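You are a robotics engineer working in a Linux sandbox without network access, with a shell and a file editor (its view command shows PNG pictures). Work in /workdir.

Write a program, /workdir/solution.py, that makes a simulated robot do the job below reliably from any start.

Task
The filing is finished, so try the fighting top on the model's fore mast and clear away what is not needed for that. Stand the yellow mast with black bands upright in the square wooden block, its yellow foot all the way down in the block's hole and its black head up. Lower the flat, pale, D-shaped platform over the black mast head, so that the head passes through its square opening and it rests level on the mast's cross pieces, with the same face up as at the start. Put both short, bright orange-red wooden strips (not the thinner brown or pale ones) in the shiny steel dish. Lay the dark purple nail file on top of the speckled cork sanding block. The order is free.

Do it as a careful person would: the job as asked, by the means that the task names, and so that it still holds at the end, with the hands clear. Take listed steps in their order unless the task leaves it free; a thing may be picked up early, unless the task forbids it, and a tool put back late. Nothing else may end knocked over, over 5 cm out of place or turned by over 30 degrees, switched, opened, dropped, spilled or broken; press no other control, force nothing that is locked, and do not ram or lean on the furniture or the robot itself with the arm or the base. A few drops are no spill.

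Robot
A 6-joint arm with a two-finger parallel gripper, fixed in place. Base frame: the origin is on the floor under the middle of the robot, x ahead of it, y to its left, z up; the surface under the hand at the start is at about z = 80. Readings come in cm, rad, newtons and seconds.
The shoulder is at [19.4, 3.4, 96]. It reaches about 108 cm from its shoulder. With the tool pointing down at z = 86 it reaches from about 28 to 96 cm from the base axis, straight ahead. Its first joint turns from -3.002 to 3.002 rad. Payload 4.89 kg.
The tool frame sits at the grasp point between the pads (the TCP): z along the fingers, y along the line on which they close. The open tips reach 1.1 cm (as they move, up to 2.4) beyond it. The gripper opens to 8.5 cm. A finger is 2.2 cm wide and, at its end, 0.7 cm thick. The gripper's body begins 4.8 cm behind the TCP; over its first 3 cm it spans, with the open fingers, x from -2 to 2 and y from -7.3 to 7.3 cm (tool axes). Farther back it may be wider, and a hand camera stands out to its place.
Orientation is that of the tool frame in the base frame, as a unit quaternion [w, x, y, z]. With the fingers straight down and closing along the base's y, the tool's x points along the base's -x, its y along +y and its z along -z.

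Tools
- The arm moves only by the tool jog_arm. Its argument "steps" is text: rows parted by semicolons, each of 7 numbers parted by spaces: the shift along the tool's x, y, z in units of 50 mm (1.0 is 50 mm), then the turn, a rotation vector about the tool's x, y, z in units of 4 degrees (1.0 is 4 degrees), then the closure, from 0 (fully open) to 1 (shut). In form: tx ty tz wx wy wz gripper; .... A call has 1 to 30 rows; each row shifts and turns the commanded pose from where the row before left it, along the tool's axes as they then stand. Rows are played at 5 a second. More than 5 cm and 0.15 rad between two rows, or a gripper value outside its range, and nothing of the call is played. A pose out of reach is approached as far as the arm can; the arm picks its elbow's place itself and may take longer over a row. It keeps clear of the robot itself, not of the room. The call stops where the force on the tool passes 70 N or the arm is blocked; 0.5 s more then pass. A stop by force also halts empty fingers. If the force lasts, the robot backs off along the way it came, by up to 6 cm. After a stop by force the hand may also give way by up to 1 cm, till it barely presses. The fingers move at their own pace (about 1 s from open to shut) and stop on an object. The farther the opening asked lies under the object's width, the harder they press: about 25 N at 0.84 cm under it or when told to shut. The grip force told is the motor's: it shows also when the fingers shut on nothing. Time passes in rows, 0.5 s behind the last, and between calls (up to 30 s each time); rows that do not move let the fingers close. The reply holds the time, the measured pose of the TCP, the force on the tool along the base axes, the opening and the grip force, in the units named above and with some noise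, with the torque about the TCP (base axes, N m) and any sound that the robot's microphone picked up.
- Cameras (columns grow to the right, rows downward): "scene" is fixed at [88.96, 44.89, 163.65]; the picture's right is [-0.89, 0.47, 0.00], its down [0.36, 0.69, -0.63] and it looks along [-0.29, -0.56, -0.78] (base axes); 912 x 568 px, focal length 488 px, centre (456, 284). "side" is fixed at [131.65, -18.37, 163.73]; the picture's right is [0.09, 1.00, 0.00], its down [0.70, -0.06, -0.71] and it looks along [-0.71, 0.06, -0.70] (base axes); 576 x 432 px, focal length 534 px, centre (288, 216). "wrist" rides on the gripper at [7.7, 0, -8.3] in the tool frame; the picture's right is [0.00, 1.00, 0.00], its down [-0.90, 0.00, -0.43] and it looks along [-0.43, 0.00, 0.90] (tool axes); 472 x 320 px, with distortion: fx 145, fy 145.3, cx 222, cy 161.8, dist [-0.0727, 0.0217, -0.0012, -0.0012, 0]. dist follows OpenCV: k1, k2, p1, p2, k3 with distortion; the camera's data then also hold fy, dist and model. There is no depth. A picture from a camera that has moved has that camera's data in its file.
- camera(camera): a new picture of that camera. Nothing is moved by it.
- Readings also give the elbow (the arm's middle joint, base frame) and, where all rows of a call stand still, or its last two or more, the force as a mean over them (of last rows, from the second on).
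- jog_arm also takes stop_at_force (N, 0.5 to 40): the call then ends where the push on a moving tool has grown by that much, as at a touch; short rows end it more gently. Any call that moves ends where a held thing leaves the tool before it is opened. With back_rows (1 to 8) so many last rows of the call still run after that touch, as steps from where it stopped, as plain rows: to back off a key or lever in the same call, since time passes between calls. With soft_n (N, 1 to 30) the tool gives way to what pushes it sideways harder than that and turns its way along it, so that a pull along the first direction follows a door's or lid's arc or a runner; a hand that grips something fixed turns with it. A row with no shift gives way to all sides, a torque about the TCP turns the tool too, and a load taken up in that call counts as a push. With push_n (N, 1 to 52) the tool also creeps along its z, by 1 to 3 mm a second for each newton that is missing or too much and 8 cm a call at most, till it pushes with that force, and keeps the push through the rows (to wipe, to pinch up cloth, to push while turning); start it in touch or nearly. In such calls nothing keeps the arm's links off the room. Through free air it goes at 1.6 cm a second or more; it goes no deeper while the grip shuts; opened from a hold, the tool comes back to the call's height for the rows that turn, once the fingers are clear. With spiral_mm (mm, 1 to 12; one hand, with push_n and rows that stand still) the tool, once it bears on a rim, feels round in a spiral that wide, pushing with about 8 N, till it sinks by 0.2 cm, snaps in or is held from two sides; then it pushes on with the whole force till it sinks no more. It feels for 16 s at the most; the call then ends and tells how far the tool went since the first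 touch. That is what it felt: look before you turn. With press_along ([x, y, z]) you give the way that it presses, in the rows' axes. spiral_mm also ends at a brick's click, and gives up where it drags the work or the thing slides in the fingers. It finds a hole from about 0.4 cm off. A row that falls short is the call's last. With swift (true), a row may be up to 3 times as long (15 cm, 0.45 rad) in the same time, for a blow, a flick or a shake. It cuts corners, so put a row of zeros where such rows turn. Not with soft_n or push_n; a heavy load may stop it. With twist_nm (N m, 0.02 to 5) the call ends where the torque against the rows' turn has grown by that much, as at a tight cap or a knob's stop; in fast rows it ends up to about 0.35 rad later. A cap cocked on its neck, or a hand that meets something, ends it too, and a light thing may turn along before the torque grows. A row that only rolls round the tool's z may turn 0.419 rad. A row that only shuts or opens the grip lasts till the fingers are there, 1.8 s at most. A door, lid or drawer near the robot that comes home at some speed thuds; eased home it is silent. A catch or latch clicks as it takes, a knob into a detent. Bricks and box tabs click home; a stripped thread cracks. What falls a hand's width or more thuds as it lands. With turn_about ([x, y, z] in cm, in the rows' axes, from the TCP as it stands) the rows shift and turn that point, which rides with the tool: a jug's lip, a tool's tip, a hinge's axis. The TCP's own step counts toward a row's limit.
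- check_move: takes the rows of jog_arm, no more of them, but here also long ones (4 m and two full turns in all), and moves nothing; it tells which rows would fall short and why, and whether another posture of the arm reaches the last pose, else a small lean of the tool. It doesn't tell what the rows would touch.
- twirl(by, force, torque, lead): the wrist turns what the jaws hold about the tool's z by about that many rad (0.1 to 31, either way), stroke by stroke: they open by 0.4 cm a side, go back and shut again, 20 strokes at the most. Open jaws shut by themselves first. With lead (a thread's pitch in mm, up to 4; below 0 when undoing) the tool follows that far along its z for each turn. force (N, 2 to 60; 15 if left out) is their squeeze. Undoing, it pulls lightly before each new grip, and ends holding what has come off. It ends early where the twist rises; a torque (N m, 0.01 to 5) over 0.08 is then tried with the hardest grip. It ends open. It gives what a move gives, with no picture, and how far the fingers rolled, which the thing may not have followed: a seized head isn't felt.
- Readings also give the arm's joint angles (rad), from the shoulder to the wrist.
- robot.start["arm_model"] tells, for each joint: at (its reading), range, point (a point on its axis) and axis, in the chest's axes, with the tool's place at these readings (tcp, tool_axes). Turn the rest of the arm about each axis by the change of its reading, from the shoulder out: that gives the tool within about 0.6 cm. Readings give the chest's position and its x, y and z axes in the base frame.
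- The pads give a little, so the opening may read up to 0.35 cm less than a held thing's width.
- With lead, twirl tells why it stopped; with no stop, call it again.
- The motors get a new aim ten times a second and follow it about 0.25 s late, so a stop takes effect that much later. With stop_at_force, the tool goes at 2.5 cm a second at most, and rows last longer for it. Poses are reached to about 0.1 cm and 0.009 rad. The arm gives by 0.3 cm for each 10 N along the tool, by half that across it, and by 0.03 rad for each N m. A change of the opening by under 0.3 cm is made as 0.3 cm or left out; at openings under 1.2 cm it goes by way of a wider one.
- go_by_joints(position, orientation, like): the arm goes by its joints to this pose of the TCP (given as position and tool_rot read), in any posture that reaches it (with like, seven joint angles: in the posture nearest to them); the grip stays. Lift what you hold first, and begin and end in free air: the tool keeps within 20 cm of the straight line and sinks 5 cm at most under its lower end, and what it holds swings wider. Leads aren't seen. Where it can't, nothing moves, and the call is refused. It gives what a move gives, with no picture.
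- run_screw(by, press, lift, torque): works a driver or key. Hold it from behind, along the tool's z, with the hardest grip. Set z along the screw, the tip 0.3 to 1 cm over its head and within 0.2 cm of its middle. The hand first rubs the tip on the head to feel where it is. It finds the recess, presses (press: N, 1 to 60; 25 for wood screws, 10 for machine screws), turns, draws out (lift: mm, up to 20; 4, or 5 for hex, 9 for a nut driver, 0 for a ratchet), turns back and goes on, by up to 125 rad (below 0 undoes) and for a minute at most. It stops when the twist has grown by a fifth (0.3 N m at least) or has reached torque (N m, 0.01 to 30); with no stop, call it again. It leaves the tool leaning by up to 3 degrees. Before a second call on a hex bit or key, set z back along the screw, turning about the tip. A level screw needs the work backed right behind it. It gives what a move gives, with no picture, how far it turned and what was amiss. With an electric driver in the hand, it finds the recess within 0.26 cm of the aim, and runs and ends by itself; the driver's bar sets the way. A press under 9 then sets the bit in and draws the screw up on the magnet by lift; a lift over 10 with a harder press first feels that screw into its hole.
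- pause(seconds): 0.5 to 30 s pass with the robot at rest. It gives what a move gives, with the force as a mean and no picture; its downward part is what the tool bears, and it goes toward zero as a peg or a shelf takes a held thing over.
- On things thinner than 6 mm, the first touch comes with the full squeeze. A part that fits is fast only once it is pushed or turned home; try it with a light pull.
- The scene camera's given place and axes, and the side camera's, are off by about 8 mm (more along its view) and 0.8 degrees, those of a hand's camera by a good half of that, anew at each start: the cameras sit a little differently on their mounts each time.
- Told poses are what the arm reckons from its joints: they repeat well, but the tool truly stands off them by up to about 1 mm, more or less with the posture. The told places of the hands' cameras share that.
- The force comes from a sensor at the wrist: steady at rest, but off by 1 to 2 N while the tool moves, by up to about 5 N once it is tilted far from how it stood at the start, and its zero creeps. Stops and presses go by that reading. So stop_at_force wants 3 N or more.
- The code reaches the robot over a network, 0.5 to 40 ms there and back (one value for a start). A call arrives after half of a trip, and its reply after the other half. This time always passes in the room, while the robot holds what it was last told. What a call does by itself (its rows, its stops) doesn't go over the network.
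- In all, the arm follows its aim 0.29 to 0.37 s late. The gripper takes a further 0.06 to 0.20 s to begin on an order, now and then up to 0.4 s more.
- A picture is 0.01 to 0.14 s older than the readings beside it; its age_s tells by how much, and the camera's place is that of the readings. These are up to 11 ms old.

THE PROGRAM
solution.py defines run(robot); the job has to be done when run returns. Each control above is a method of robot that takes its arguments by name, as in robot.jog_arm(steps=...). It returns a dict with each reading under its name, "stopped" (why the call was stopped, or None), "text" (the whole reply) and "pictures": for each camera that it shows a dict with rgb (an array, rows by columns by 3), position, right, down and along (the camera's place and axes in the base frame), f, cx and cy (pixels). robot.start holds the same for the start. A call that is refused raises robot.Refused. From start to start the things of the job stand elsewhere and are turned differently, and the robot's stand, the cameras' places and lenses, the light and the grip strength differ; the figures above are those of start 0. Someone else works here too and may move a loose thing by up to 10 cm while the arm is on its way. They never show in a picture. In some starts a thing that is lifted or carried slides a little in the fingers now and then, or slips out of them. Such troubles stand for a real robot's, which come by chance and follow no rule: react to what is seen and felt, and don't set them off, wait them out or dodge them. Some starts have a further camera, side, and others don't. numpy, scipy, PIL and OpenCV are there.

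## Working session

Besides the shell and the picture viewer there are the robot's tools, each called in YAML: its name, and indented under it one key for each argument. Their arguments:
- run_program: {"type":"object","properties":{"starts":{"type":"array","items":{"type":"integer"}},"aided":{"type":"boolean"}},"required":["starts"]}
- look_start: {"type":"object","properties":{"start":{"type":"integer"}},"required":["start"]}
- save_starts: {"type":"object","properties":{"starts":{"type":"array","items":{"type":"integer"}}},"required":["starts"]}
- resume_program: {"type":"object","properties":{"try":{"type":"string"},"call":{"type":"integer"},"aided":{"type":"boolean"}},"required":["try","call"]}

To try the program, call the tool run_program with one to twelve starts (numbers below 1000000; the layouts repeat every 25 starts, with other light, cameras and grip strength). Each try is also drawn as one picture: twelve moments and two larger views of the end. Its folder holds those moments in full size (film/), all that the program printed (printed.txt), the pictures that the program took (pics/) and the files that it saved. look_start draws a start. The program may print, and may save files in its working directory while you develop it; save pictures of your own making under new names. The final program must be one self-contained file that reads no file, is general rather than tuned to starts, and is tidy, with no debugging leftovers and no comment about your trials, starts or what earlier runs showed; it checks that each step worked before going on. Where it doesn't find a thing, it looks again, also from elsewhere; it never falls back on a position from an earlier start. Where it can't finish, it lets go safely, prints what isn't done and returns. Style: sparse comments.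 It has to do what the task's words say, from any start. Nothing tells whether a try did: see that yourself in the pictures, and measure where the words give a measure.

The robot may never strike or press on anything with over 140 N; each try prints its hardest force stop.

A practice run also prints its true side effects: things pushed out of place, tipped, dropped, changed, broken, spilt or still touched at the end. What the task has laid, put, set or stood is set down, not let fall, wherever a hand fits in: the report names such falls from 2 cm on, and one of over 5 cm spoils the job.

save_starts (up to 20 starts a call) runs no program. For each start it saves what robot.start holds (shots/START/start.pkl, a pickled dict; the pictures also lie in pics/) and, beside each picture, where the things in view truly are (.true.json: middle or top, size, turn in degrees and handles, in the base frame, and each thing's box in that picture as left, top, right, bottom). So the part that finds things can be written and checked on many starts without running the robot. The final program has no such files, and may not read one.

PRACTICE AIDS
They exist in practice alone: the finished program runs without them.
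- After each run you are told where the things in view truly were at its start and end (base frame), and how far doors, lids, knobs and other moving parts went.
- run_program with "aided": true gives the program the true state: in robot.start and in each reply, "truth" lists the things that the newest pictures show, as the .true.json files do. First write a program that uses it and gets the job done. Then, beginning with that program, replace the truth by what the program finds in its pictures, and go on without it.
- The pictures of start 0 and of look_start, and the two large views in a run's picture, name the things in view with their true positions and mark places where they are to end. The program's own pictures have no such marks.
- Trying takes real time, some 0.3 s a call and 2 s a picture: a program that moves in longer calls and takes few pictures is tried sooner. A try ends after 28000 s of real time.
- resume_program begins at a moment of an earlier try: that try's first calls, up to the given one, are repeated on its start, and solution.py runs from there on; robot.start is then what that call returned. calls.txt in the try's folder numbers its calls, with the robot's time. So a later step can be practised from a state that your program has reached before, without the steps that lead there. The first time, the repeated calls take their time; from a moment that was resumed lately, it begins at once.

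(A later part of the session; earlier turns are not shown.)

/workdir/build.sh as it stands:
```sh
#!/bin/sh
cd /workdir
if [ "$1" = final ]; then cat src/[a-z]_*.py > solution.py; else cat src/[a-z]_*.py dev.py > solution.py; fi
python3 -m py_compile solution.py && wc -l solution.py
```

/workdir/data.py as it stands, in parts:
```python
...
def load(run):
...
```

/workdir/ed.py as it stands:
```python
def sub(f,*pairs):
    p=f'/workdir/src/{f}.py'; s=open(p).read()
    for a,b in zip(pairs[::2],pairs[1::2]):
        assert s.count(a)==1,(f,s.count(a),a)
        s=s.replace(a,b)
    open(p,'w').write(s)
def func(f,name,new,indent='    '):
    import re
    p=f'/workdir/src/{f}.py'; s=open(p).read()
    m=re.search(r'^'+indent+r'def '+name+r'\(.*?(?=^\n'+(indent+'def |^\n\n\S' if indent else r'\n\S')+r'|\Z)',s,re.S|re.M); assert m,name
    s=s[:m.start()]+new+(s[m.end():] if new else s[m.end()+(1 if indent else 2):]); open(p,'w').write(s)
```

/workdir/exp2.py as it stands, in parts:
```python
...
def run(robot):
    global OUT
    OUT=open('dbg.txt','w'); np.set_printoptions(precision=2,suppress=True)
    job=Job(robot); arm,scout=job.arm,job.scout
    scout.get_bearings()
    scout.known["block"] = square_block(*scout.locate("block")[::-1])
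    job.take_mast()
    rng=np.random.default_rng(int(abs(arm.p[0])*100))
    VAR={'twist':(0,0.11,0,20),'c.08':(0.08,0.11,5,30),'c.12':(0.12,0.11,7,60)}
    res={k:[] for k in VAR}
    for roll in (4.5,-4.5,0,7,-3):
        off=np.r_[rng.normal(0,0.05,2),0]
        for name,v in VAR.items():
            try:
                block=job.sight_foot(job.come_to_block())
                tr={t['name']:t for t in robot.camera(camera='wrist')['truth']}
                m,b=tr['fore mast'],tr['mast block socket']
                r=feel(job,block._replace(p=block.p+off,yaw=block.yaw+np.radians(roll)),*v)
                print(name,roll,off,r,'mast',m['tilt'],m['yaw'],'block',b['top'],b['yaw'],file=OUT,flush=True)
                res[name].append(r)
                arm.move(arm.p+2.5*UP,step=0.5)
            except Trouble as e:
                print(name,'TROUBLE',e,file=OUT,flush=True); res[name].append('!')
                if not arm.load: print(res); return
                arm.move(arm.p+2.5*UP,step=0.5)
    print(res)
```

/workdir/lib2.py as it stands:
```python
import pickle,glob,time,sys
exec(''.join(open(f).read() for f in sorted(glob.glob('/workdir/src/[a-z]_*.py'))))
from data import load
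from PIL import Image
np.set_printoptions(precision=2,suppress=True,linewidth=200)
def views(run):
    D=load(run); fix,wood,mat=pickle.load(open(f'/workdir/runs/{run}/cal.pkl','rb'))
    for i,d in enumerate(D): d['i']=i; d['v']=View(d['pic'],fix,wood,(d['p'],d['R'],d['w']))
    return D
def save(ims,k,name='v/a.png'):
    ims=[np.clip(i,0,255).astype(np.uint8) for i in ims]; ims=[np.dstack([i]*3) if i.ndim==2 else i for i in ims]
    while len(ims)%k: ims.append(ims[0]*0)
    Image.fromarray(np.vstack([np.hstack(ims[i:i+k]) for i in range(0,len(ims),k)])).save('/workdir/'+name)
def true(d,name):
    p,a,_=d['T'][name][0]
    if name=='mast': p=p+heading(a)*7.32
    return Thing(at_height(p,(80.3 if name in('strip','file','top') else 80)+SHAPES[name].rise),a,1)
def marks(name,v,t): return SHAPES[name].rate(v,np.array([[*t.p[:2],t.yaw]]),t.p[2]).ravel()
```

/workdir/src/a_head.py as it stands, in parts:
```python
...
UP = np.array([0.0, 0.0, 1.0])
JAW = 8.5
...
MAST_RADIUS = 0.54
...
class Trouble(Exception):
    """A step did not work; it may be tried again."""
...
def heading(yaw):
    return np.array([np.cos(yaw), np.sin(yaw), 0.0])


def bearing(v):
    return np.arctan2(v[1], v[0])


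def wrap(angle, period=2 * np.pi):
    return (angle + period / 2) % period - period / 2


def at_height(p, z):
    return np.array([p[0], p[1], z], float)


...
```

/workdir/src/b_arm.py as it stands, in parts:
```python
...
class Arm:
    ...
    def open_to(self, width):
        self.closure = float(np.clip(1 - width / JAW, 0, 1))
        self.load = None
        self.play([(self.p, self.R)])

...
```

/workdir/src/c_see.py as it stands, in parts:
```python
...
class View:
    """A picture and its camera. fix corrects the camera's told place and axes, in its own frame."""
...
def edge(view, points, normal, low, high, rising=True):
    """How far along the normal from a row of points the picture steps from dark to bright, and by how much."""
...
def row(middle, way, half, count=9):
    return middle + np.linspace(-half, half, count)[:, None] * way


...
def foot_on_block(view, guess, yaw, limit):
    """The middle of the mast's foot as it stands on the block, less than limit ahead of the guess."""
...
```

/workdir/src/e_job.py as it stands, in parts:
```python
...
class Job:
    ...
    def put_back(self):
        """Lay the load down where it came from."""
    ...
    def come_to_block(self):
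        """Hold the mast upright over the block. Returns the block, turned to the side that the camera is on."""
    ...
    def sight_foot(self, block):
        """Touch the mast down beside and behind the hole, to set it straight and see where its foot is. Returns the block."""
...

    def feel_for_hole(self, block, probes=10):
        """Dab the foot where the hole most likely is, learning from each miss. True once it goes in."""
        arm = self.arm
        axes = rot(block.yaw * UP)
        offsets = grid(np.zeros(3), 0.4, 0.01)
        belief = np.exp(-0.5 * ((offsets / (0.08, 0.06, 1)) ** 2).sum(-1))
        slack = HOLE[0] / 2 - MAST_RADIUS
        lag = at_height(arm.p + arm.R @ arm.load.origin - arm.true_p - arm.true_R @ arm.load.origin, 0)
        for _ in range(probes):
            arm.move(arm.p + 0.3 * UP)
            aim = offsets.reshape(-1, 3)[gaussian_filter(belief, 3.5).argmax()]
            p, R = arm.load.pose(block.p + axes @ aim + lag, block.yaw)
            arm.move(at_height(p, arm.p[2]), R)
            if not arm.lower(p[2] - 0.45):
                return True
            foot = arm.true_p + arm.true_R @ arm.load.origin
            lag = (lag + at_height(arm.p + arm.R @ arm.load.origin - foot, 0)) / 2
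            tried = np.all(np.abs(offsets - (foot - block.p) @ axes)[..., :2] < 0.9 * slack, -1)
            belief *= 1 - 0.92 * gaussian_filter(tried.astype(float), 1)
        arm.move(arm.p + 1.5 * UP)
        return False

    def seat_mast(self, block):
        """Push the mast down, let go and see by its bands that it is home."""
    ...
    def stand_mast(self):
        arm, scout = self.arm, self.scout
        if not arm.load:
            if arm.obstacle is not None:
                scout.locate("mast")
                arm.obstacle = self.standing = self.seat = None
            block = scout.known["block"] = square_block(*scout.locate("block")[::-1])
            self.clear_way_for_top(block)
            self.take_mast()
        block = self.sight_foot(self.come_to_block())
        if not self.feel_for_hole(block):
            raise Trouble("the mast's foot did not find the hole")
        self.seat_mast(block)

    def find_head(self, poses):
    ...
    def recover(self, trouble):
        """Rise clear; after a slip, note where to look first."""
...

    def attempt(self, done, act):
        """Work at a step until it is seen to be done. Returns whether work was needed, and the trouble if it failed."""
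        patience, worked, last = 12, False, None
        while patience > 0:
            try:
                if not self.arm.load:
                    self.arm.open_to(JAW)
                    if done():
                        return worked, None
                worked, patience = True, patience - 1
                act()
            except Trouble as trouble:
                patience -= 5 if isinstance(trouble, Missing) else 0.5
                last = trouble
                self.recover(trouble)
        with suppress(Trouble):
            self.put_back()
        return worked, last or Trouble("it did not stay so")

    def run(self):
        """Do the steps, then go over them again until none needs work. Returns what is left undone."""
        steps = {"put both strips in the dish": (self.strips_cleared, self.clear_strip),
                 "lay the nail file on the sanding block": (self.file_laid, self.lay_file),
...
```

run_program:
  starts: [9,4,7]
  aided: true

```text
start 9: the program ran to its end; ended at 924 s after 434 calls; force stops 0; side effects: fore mast is still touched; picture: runs/013_start9/film.png
truly, at the start (base frame, cm): fore mast middle [61.7, 2.3, 81.8], turned 45.0 degrees; mast block socket top [42.4, -21.2, 80.8], turned -135.0 degrees; fighting top middle [76.2, -20.0, 80.5], turned -131.0 degrees; mast crosstrees top [55.0, -4.4, 82.6], turned 45.0 degrees; notched trestletree middle [70.9, -39.6, 80.5], turned 83.0 degrees; parts dish top [25.2, -36.9, 81.0], turned 35.0 degrees; notched trestletree middle [70.2, -13.9, 80.5], turned -20.0 degrees; nail file middle [80.0, -16.4, 80.5], turned -57.0 degrees; sanding block middle [85.9, 23.1, 81.5], turned -4.0 degrees; mast holding block middle [42.4, -21.2, 82.1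], turned -135.0 degrees; steel parts dish middle [25.2, -36.9, 81.5], turned 35.0 degrees; cotton rag middle [38.3, -52.2, 80.1], its own corners [[36.8, -43.0, 80.1], [36.8, -43.2, 80.3], [47.2, -53.9, 80.2], [47.2, -53.8, 80.1]], 52% lying open; drill switch middle [48.4, -62.9, 97.7], turned to -12.0 degrees (shut -12.0, open 12.0); drill quill middle [49.5, -66.5, 95.1], slid to -0.0 (shut 0.0, open 3.0); empty zip bag middle [69.1, -29.4, 80.4], its own corners [[72.8, -22.5, 80.4], [60.7, -28.2, 80.4], [64.6, -36.6, 80.4], [76.8, -30.9, 80.4]], 100% lying open; drill feed lever middle [45.4, -69.1, 102.1], turned to -0.0 degrees (shut 0.0, open 60.0)
truly, at the end (base frame, cm): fore mast middle [44.7, -21.2, 101.2], turned 167.0 degrees; mast block socket top [42.8, -21.8, 80.8], turned -160.0 degrees; fighting top middle [76.2, -20.0, 80.5], turned -131.0 degrees; mast crosstrees top [46.5, -20.7, 110.5], turned 167.0 degrees; notched trestletree middle [70.9, -39.6, 80.5], turned 83.0 degrees; parts dish top [25.2, -36.9, 81.0], turned 35.0 degrees; notched trestletree middle [70.2, -13.9, 80.5], turned -20.0 degrees; nail file middle [80.0, -16.4, 80.5], turned -57.0 degrees; sanding block middle [85.9, 23.1, 81.5], turned -4.0 degrees; mast holding block middle [42.8, -21.8, 82.1], turned -160.0 degrees; steel parts dish middle [25.2, -36.9, 81.5], turned 35.0 degrees; walnut batten middle [69.2, -21.4, 80.4], turned -174.0 degrees; empty zip bag middle [69.1, -29.4, 80.4], its own corners [[72.8, -22.5, 80.4], [60.7, -28.2, 80.4], [64.6, -36.6, 80.4], [76.8, -30.9, 80.4]], 100% lying open; cotton rag middle [38.3, -52.2, 80.1], its own corners [[36.8, -43.0, 80.1], [36.8, -43.2, 80.3], [47.2, -53.9, 80.2], [47.2, -53.8, 80.1]], 52% lying open; pin vice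 middle [78.6, -9.2, 81.0], turned -67.0 degrees; drill switch middle [48.4, -62.9, 97.7], turned to -12.0 degrees (shut -12.0, open 12.0)
truly, parts that move: drill switch turns from -12 (shut) to 12 (open) degrees: -12 at the start, -12 to -12 on the way, -12 at the end; drill quill slides from 0 (shut) to 30 (open) mm: -0 at the start, -0 to -0 on the way, -0 at the end; drill feed lever turns from 0 (shut) to 60 (open) degrees: -0 at the start, -0 to -0 on the way, -0 at the end; drill chuck turns from 0 (shut) to 360 (open) degrees: 0 at the start, 0 to 0 on the way, 0 at the end
{'twist': ['0w', 'X', '4w', '!', 'X'], 'c.08': ['2w', 'X', '0w', '!', 'X'], 'c.12': ['0w', 'X', '0w', '!', 'X']}

start 4: the program ran to its end; ended at 1144 s after 529 calls; force stops 0; side effects: fore mast is still touched; picture: runs/013_start4/film.png
truly, at the start (base frame, cm): fore mast middle [58.1, -1.3, 81.8], turned 45.0 degrees; mast block socket top [38.9, -24.7, 80.8], turned -135.0 degrees; fighting top middle [72.7, -23.5, 80.5], turned -131.0 degrees; mast crosstrees top [51.4, -7.9, 82.6], turned 45.0 degrees; notched trestletree middle [57.5, -53.2, 80.5], turned 83.0 degrees; parts dish top [23.6, -25.9, 81.0], turned -47.0 degrees; notched trestletree middle [79.8, -36.5, 80.5], turned 101.0 degrees; nail file middle [76.4, -20.0, 80.5], turned -57.0 degrees; sanding block middle [83.0, 10.5, 81.5], turned 47.0 degrees; mast holding block middle [38.9, -24.7, 82.1], turned -135.0 degrees; steel parts dish middle [23.6, -25.9, 81.5], turned -47.0 degrees; walnut batten middle [65.7, -25.0, 80.4], turned -174.0 degrees; empty zip bag middle [65.5, -32.9, 80.4], its own corners [[69.3, -26.0, 80.4], [57.1, -31.8, 80.4], [61.1, -40.1, 80.4], [73.2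, -34.4, 80.4]], 100% lying open; pin vice middle [75.1, -12.7, 81.0], turned -67.0 degrees
truly, at the end (base frame, cm): fore mast middle [38.6, -24.7, 101.4], turned -132.0 degrees; mast block socket top [38.5, -24.8, 80.8], turned -137.0 degrees; fighting top middle [72.7, -23.5, 80.5], turned -131.0 degrees; mast crosstrees top [38.7, -24.6, 110.9], turned -132.0 degrees; notched trestletree middle [57.5, -53.2, 80.5], turned 83.0 degrees; parts dish top [23.6, -25.9, 81.0], turned -47.0 degrees; notched trestletree middle [79.8, -36.5, 80.5], turned 101.0 degrees; nail file middle [76.4, -20.0, 80.5], turned -57.0 degrees; sanding block middle [83.0, 10.5, 81.5], turned 47.0 degrees; mast holding block middle [38.5, -24.8, 82.1], turned -137.0 degrees; steel parts dish middle [23.6, -25.9, 81.5], turned -47.0 degrees; walnut batten middle [65.7, -25.0, 80.4], turned -174.0 degrees; empty zip bag middle [65.5, -32.9, 80.4], its own corners [[69.3, -26.0, 80.4], [57.1, -31.8, 80.4], [61.1, -40.1, 80.4], [73.2, -34.4, 80.4]], 100% lying open; cotton rag middle [34.8, -55.7, 80.1], its own corners [[33.3, -46.5, 80.1], [33.2, -46.7, 80.3], [43.6, -57.5, 80.2], [43.7, -57.3, 80.1]], 52% lying open; drill switch middle [44.8, -66.5, 97.7], turned to -12.0 degrees (shut -12.0, open 12.0); pin vice middle [75.1, -12.7, 81.0], turned -67.0 degrees
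truly, parts that move: drill switch turns from -12 (shut) to 12 (open) degrees: -12 at the start, -12 to -12 on the way, -12 at the end; drill quill slides from 0 (shut) to 30 (open) mm: -0 at the start, -0 to -0 on the way, -0 at the end; drill feed lever turns from 0 (shut) to 60 (open) degrees: -0 at the start, -0 to -0 on the way, -0 at the end; drill chuck turns from 0 (shut) to 360 (open) degrees: 0 at the start, 0 to 0 on the way, 0 at the end
{'twist': ['1d', '3w', 'X', 'X', 'X'], 'c.08': ['0d', '0w', '4w', 'X', 'X'], 'c.12': ['1d', '0w', 'X', 'X', 'X']}

start 7: the program ran to its end; ended at 1093 s after 509 calls; force stops 0; side effects: fore mast is still touched; picture: runs/013_start7/film.png
truly, at the start (base frame, cm): fore mast middle [61.7, -4.8, 81.8], turned 45.0 degrees; mast block socket top [42.4, -28.3, 80.8], turned -135.0 degrees; fighting top middle [80.9, -45.4, 80.5], turned -130.0 degrees; mast crosstrees top [55.0, -11.5, 82.6], turned 45.0 degrees; notched trestletree middle [53.5, -48.8, 80.5], turned -138.0 degrees; parts dish top [15.2, -45.6, 81.0], turned 97.0 degrees; notched trestletree middle [70.2, -50.6, 80.5], turned 25.0 degrees; nail file middle [79.9, -23.5, 80.5], turned -57.0 degrees; sanding block middle [74.4, 13.4, 81.5], turned -163.0 degrees; mast holding block middle [42.4, -28.3, 82.1], turned -135.0 degrees; walnut batten middle [69.2, -28.5, 80.4], turned -174.0 degrees; empty zip bag middle [69.1, -36.5, 80.4], its own corners [[72.8, -29.6, 80.4], [60.7, -35.3, 80.4], [64.6, -43.7, 80.4], [76.8, -37.9, 80.4]], 100% lying open; pin vice middle [78.6, -16.3, 81.0], turned -67.0 degrees; glue tube middle [81.6, -17.1, 80.7], turned 174.0 degrees; black bottle cap middle [82.3, -22.2, 80.7],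 turned -135.0 degrees
truly, at the end (base frame, cm): fore mast middle [41.8, -27.8, 101.5], turned -170.0 degrees; mast block socket top [42.1, -28.0, 80.8], turned -161.0 degrees; fighting top middle [80.9, -45.4, 80.5], turned -130.0 degrees; mast crosstrees top [41.9, -27.8, 111.0], turned -170.0 degrees; notched trestletree middle [53.5, -48.8, 80.5], turned -138.0 degrees; parts dish top [15.2, -45.6, 81.0], turned 97.0 degrees; notched trestletree middle [70.2, -50.6, 80.5], turned 25.0 degrees; nail file middle [79.9, -23.5, 80.5], turned -57.0 degrees; sanding block middle [74.4, 13.4, 81.5], turned -163.0 degrees; mast holding block middle [42.1, -28.0, 82.1], turned -161.0 degrees; walnut batten middle [69.2, -28.5, 80.4], turned -174.0 degrees; empty zip bag middle [69.1, -36.5, 80.4], its own corners [[72.8, -29.6, 80.4], [60.7, -35.3, 80.4], [64.6, -43.7, 80.4], [76.8, -37.9, 80.4]], 100% lying open; steel parts dish middle [15.2, -45.6, 81.5], turned 97.0 degrees; cotton rag middle [38.3, -59.3, 80.1], its own corners [[36.8, -50.1, 80.1], [36.8, -50.2, 80.3], [47.2, -61.0, 80.2], [47.2, -60.9, 80.1]], 52% lying open; pin vice middle [78.6, -16.3, 81.0], turned -67.0 degrees; drill switch middle [48.4, -70.0, 97.7], turned to -12.0 degrees (shut -12.0, open 12.0)
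truly, parts that move: drill switch turns from -12 (shut) to 12 (open) degrees: -12 at the start, -12 to -12 on the way, -12 at the end; drill quill slides from 0 (shut) to 30 (open) mm: -0 at the start, -0 to -0 on the way, -0 at the end; drill feed lever turns from 0 (shut) to 60 (open) degrees: -0 at the start, -0 to -0 on the way, -0 at the end; drill chuck turns from 0 (shut) to 360 (open) degrees: 0 at the start, 0 to 0 on the way, 0 at the end
{'twist': ['X', '1w', '0w', 'X', 'X'], 'c.08': ['4w', '0w', '0w', 'X', '1w'], 'c.12': ['X', '0w', 'X', '2w', 'X']}
```

```bash
cd /workdir; for s in 9 4 7; do echo == $s; grep -v wriggle runs/013_start$s/dbg.txt | cut -c1-130; done; echo; head -40 runs/013_start4/dbg.txt | cut -c1-110
```

```text
== 9
twist 4.5 [0.04 0.05 0.  ] 0w mast 0 -135.0 block [42.4, -21.2, 80.8] -135.0
c.08 4.5 [0.04 0.05 0.  ] 2w mast 0 -135.0 block [42.5, -21.2, 80.8] -135.0
c.12 4.5 [0.04 0.05 0.  ] 0w mast 1 -137.0 block [42.4, -21.1, 80.8] -134.0
twist -4.5 [-0.01 -0.11  0.  ] X mast 1 -140.0 block [42.4, -21.1, 80.8] -136.0
c.08 -4.5 [-0.01 -0.11  0.  ] X mast 1 -141.0 block [42.4, -21.1, 80.8] -136.0
c.12 -4.5 [-0.01 -0.11  0.  ] X mast 0 -141.0 block [42.4, -21.1, 80.8] -136.0
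twist 0 [0.05 0.03 0.  ] 4w mast 0 -142.0 block [42.3, -21.1, 80.8] -136.0
c.08 0 [0.05 0.03 0.  ] 0w mast 0 -148.0 block [42.4, -21.2, 80.8] -143.0
c.12 0 [0.05 0.03 0.  ] 0w mast 0 -156.0 block [42.5, -21.2, 80.8] -150.0
twist TROUBLE the arm met something (None)
c.08 TROUBLE the arm met something (None)
c.12 TROUBLE the arm met something (None)
twist -3 [-0.1  -0.01  0.  ] X mast 4 170.0 block [42.8, -21.7, 80.8] -160.0
c.08 -3 [-0.1  -0.01  0.  ] X mast 5 170.0 block [42.9, -21.7, 80.8] -160.0
c.12 -3 [-0.1  -0.01  0.  ] X mast 6 171.0 block [42.9, -21.7, 80.8] -160.0
== 4
twist 4.5 [ 0.01 -0.01  0.  ] 1d mast 0 -135.0 block [38.9, -24.7, 80.8] -135.0
c.08 4.5 [ 0.01 -0.01  0.  ] 0d mast 1 -135.0 block [38.9, -24.7, 80.8] -133.0
c.12 4.5 [ 0.01 -0.01  0.  ] 1d mast 0 -135.0 block [38.9, -24.7, 80.8] -133.0
twist -4.5 [0.01 0.   0.  ] 3w mast 0 -137.0 block [38.9, -24.7, 80.8] -133.0
c.08 -4.5 [0.01 0.   0.  ] 0w mast 1 -130.0 block [38.8, -24.7, 80.8] -134.0
c.12 -4.5 [0.01 0.   0.  ] 0w mast 1 -133.0 block [38.8, -24.7, 80.8] -137.0
twist 0 [ 0.13 -0.06  0.  ] X mast 1 -136.0 block [38.6, -24.8, 80.8] -139.0
c.08 0 [ 0.13 -0.06  0.  ] 4w mast 1 -135.0 block [38.6, -24.8, 80.8] -139.0
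c.12 0 [ 0.13 -0.06  0.  ] X mast 0 -134.0 block [38.7, -24.8, 80.8] -139.0
twist 7 [ 0.   -0.06  0.  ] X mast 0 -133.0 block [38.6, -24.8, 80.8] -139.0
c.08 7 [ 0.   -0.06  0.  ] X mast 0 -133.0 block [38.6, -24.8, 80.8] -139.0
c.12 7 [ 0.   -0.06  0.  ] X mast 0 -132.0 block [38.6, -24.8, 80.8] -138.0
twist -3 [ 0.03 -0.17  0.  ] X mast 0 -130.0 block [38.5, -24.8, 80.8] -138.0
c.08 -3 [ 0.03 -0.17  0.  ] X mast 0 -130.0 block [38.5, -24.8, 80.8] -138.0
c.12 -3 [ 0.03 -0.17  0.  ] X mast 0 -130.0 block [38.5, -24.8, 80.8] -138.0
== 7
twist 4.5 [-0.06  0.05  0.  ] X mast 2 -135.0 block [42.4, -28.3, 80.8] -135.0
c.08 4.5 [-0.06  0.05  0.  ] 4w mast 2 -134.0 block [42.4, -28.3, 80.8] -135.0
c.12 4.5 [-0.06  0.05  0.  ] X mast 1 -133.0 block [42.5, -28.2, 80.8] -134.0
twist -4.5 [-0.01  0.04  0.  ] 1w mast 1 -133.0 block [42.4, -28.1, 80.8] -133.0
c.08 -4.5 [-0.01  0.04  0.  ] 0w mast 1 -137.0 block [42.3, -28.0, 80.8] -138.0
c.12 -4.5 [-0.01  0.04  0.  ] 0w mast 1 -142.0 block [42.2, -28.1, 80.8] -143.0
twist 0 [ 0.05 -0.01  0.  ] 0w mast 1 -148.0 block [42.1, -28.1, 80.8] -149.0
c.08 0 [ 0.05 -0.01  0.  ] 0w mast 1 -149.0 block [42.1, -28.1, 80.8] -149.0
c.12 0 [ 0.05 -0.01  0.  ] X mast 1 -151.0 block [42.1, -28.1, 80.8] -151.0
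twist 7 [0.   0.08 0.  ] X mast 1 -151.0 block [42.0, -28.0, 80.8] -151.0
c.08 7 [0.   0.08 0.  ] X mast 1 -151.0 block [42.1, -28.0, 80.8] -151.0
c.12 7 [0.   0.08 0.  ] 2w mast 0 -150.0 block [42.0, -28.0, 80.8] -149.0
twist -3 [-0.03  0.    0.  ] X mast 1 -154.0 block [42.0, -27.9, 80.8] -150.0
c.08 -3 [-0.03  0.    0.  ] 1w mast 0 -155.0 block [42.0, -27.9, 80.8] -150.0
c.12 -3 [-0.03  0.    0.  ] X mast 1 -165.0 block [41.9, -27.9, 80.8] -160.0

   wriggle dz -0.02 [-2.8 -2.5  4.9]
twist 4.5 [ 0.01 -0.01  0.  ] 1d mast 0 -135.0 block [38.9, -24.7, 80.8] -135.0
c.08 4.5 [ 0.01 -0.01  0.  ] 0d mast 1 -135.0 block [38.9, -24.7, 80.8] -133.0
   wriggle dz -0.05 [-4.9 -3.   5.3]
c.12 4.5 [ 0.01 -0.01  0.  ] 1d mast 0 -135.0 block [38.9, -24.7, 80.8] -133.0
   wriggle dz 0.00 [-3.9 -2.4  5.2]
   wriggle dz -0.03 [-3.  -2.8  4.4]
   wriggle dz -0.01 [-3.4 -3.1  4.8]
   wriggle dz -0.15 [-2.5 -4.2  0.7]
twist -4.5 [0.01 0.   0.  ] 3w mast 0 -137.0 block [38.9, -24.7, 80.8] -133.0
   wriggle dz -0.15 [-4.  -3.9  1.2]
c.08 -4.5 [0.01 0.   0.  ] 0w mast 1 -130.0 block [38.8, -24.7, 80.8] -134.0
   wriggle dz -0.17 [-2.7 -3.6  1.1]
c.12 -4.5 [0.01 0.   0.  ] 0w mast 1 -133.0 block [38.8, -24.7, 80.8] -137.0
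   wriggle dz 0.00 [-3.1 -4.7  4. ]
   wriggle dz 0.00 [-3.5 -3.8  3.9]
   wriggle dz -0.02 [-4.3 -4.1  4.3]
   wriggle dz 0.00 [-3.3 -3.9  4. ]
   wriggle dz 0.00 [-4.  -4.1  4.4]
   wriggle dz 0.02 [-3.4 -4.1  4.5]
twist 0 [ 0.13 -0.06  0.  ] X mast 1 -136.0 block [38.6, -24.8, 80.8] -139.0
   wriggle dz 0.00 [-3.2 -4.6  3.6]
   wriggle dz -0.01 [-3.1 -5.2  4.8]
   wriggle dz -0.01 [-3.6 -5.5  4.2]
   wriggle dz 0.00 [-3.  -4.1  4.6]
   wriggle dz -0.11 [-2.6 -4.   0.5]
c.08 0 [ 0.13 -0.06  0.  ] 4w mast 1 -135.0 block [38.6, -24.8, 80.8] -139.0
   wriggle dz -0.03 [-3.2 -3.4  5.2]
   wriggle dz 0.01 [-4.4 -3.2  4.9]
   wriggle dz -0.01 [-3.  -5.   4.6]
   wriggle dz -0.01 [-3.3 -3.2  4.8]
   wriggle dz 0.00 [-5.4 -3.6  5.1]
   wriggle dz 0.01 [-3.3 -4.2  5.2]
c.12 0 [ 0.13 -0.06  0.  ] X mast 0 -134.0 block [38.7, -24.8, 80.8] -139.0
   wriggle dz -0.01 [-2.3 -4.1  3.9]
   wriggle dz 0.00 [-3.5 -3.4  4.4]
   wriggle dz -0.01 [-2.2 -3.4  4.1]
   wriggle dz 0.00 [-3.5 -3.7  5.4]
   wriggle dz -0.01 [-3.7 -3.8  4.6]
   wriggle dz 0.00 [-2.6 -2.9  5.2]
```

```bash
cd /workdir && cat > t27.py <<'E'
from lib2 import *
import os
for run in sorted(os.listdir('runs')):
    if run[:3] not in('009','010','011') or not os.path.exists(f'runs/{run}/cal.pkl'): continue
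    D=load(run); fix,wood,mat=pickle.load(open(f'/workdir/runs/{run}/cal.pkl','rb'))
    ds=[d for d in D if d['tag'].endswith('sight_foot')]
    out=[]
    for d in ds[:22]:
        v=View(d['pic'],fix,wood,(d['p'],d['R'],d['w']))
        yaw=bearing(d['R'][:,0]); tr=np.degrees(wrap(d['T']['mast'][0][1]-yaw,np.pi/2))
        b=d['T']['block'][0][0]
        try: foot=foot_on_block(v,at_height(b-2.2*heading(yaw),84.2),yaw,0.6)
        except Trouble: out.append('x'); continue
        ahead,left=heading(yaw),heading(yaw+np.pi/2)
        a,c=(edge(v,row(foot+MAST_RADIUS*ahead+s*0.24*left,left,0.14),ahead,-0.3,0.3)[0] for s in(1,-1))
        slope=np.degrees((c-a)/0.48)
        def centre(h,half,front):
            face=row(foot+front*ahead+h*UP,UP,half)
            p,m=(edge(v,face,s*left,0.3,0.8)[0] for s in(1,-1)); return (p-m)/2,p+m
        c1,w1=centre(2.3,0.6,MAST_RADIUS); c2,w2=centre(4.7,0.5,0)
        out.append(f'[{tr:.0f}: {slope:.1f} {np.degrees((c1-c2)/0.54):.1f} w{w1:.2f}]')
    print(run,' '.join(out))
E
python3 -W ignore t27.py
```

```text
009_start0 [-0: 6.0 0.6 w1.07]
010_start1 [-0: 0.7 0.7 w1.06]
010_start2 [-0: 4.8 3.5 w1.09]
010_start3 
010_start4 [0: -0.4 -0.4 w1.05]
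010_start5 [-0: 0.4 -0.6 w1.03]
010_start6 x x x x x x x x [-1: 1.2 1.8 w1.04]
011_start2 x x x x x x x x [1: 2.3 0.5 w1.06] [1: 2.8 2.2 w1.08]
011_start3 [0: -0.3 -0.6 w1.04]
011_start4 [-0: -1.2 1.0 w1.06]
011_start5 [-0: 2.1 -0.2 w1.03] [-0: 0.9 0.4 w1.03]
011_start6 [-0: -1.0 0.2 w1.05]
011_start7 [0: 2.1 -1.9 w1.05]
011_start8 [-0: 0.3 0.2 w1.07]
011_start9 [4: 7.1 1.5 w1.10] [5: 5.2 1.3 w1.11] [5: 7.9 2.0 w1.13] [6: 5.6 2.4 w1.13] [6: 5.7 2.1 w1.14] [6: 7.1 2.1 w1.14] [9: 11.0 1.6 w1.17] [9: 10.1 1.8 w1.17] [10: 10.2 1.1 w1.18] [5: 2.5 0.9 w1.10] [5: 3.1 2.9 w1.11] [5: 4.2 3.2 w1.13] [7: 8.6 3.4 w1.16] [9: 8.6 1.6 w1.18] [9: 7.6 1.5 w1.18] [9: 5.9 1.6 w1.18] [9: 5.9 1.1 w1.18] [9: 5.0 1.5 w1.19] [4: 4.1 1.8 w1.10] [4: 4.2 1.5 w1.12]
```

```bash
cd /workdir && sed -i "s/(indent+'def |^\\\\n\\\\n\\\\S' if/(indent+r'def |^\\\\n\\\\n\\\\S' if/" ed.py && cat > p2.py <<'E'
from ed import *
sub('e_job','''        block = self.sight_foot(self.come_to_block())
        if not self.feel_for_hole(block):
            raise Trouble("the mast's foot did not find the hole")
        self.seat_mast(block)
''','''        # The round shaft may have rolled in the fingers, and the square foot with it.
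        for roll in (0, 0.08, -0.08):
            block = self.sight_foot(self.come_to_block())
            if self.feel_for_hole(block._replace(yaw=block.yaw + roll)):
                return self.seat_mast(block)
        self.put_back()
        raise Trouble("the mast's foot did not find the hole")
''','def feel_for_hole(self, block, probes=10):','def feel_for_hole(self, block, probes=9):')
func('e_job','attempt','''    def attempt(self, done, act):
        """Work at a step until it is seen to be done. Returns whether work was needed, and the trouble if it failed."""
        patience, worked, last, stuck = 12, False, None, 0
        while patience > 0:
            try:
                if stuck >= 3:
                    self.put_back()
                if not self.arm.load:
                    stuck = 0
                    self.arm.open_to(JAW)
                    if done():
                        return worked, None
                worked, patience = True, patience - 1
                act()
            except Trouble as trouble:
                patience -= 5 if isinstance(trouble, Missing) else 0.5
                last, stuck = trouble, stuck + 1
                self.recover(trouble)
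        with suppress(Trouble):
            self.put_back()
        return worked, last or Trouble("it did not stay so")
''')
E
python3 -W ignore p2.py && ./build.sh && sed -n '/def attempt/,/def run/p' src/e_job.py | tail -8
```

```text
1522 solution.py
                patience -= 5 if isinstance(trouble, Missing) else 0.5
                last, stuck = trouble, stuck + 1
                self.recover(trouble)
        with suppress(Trouble):
            self.put_back()
        return worked, last or Trouble("it did not stay so")

    def run(self):
```

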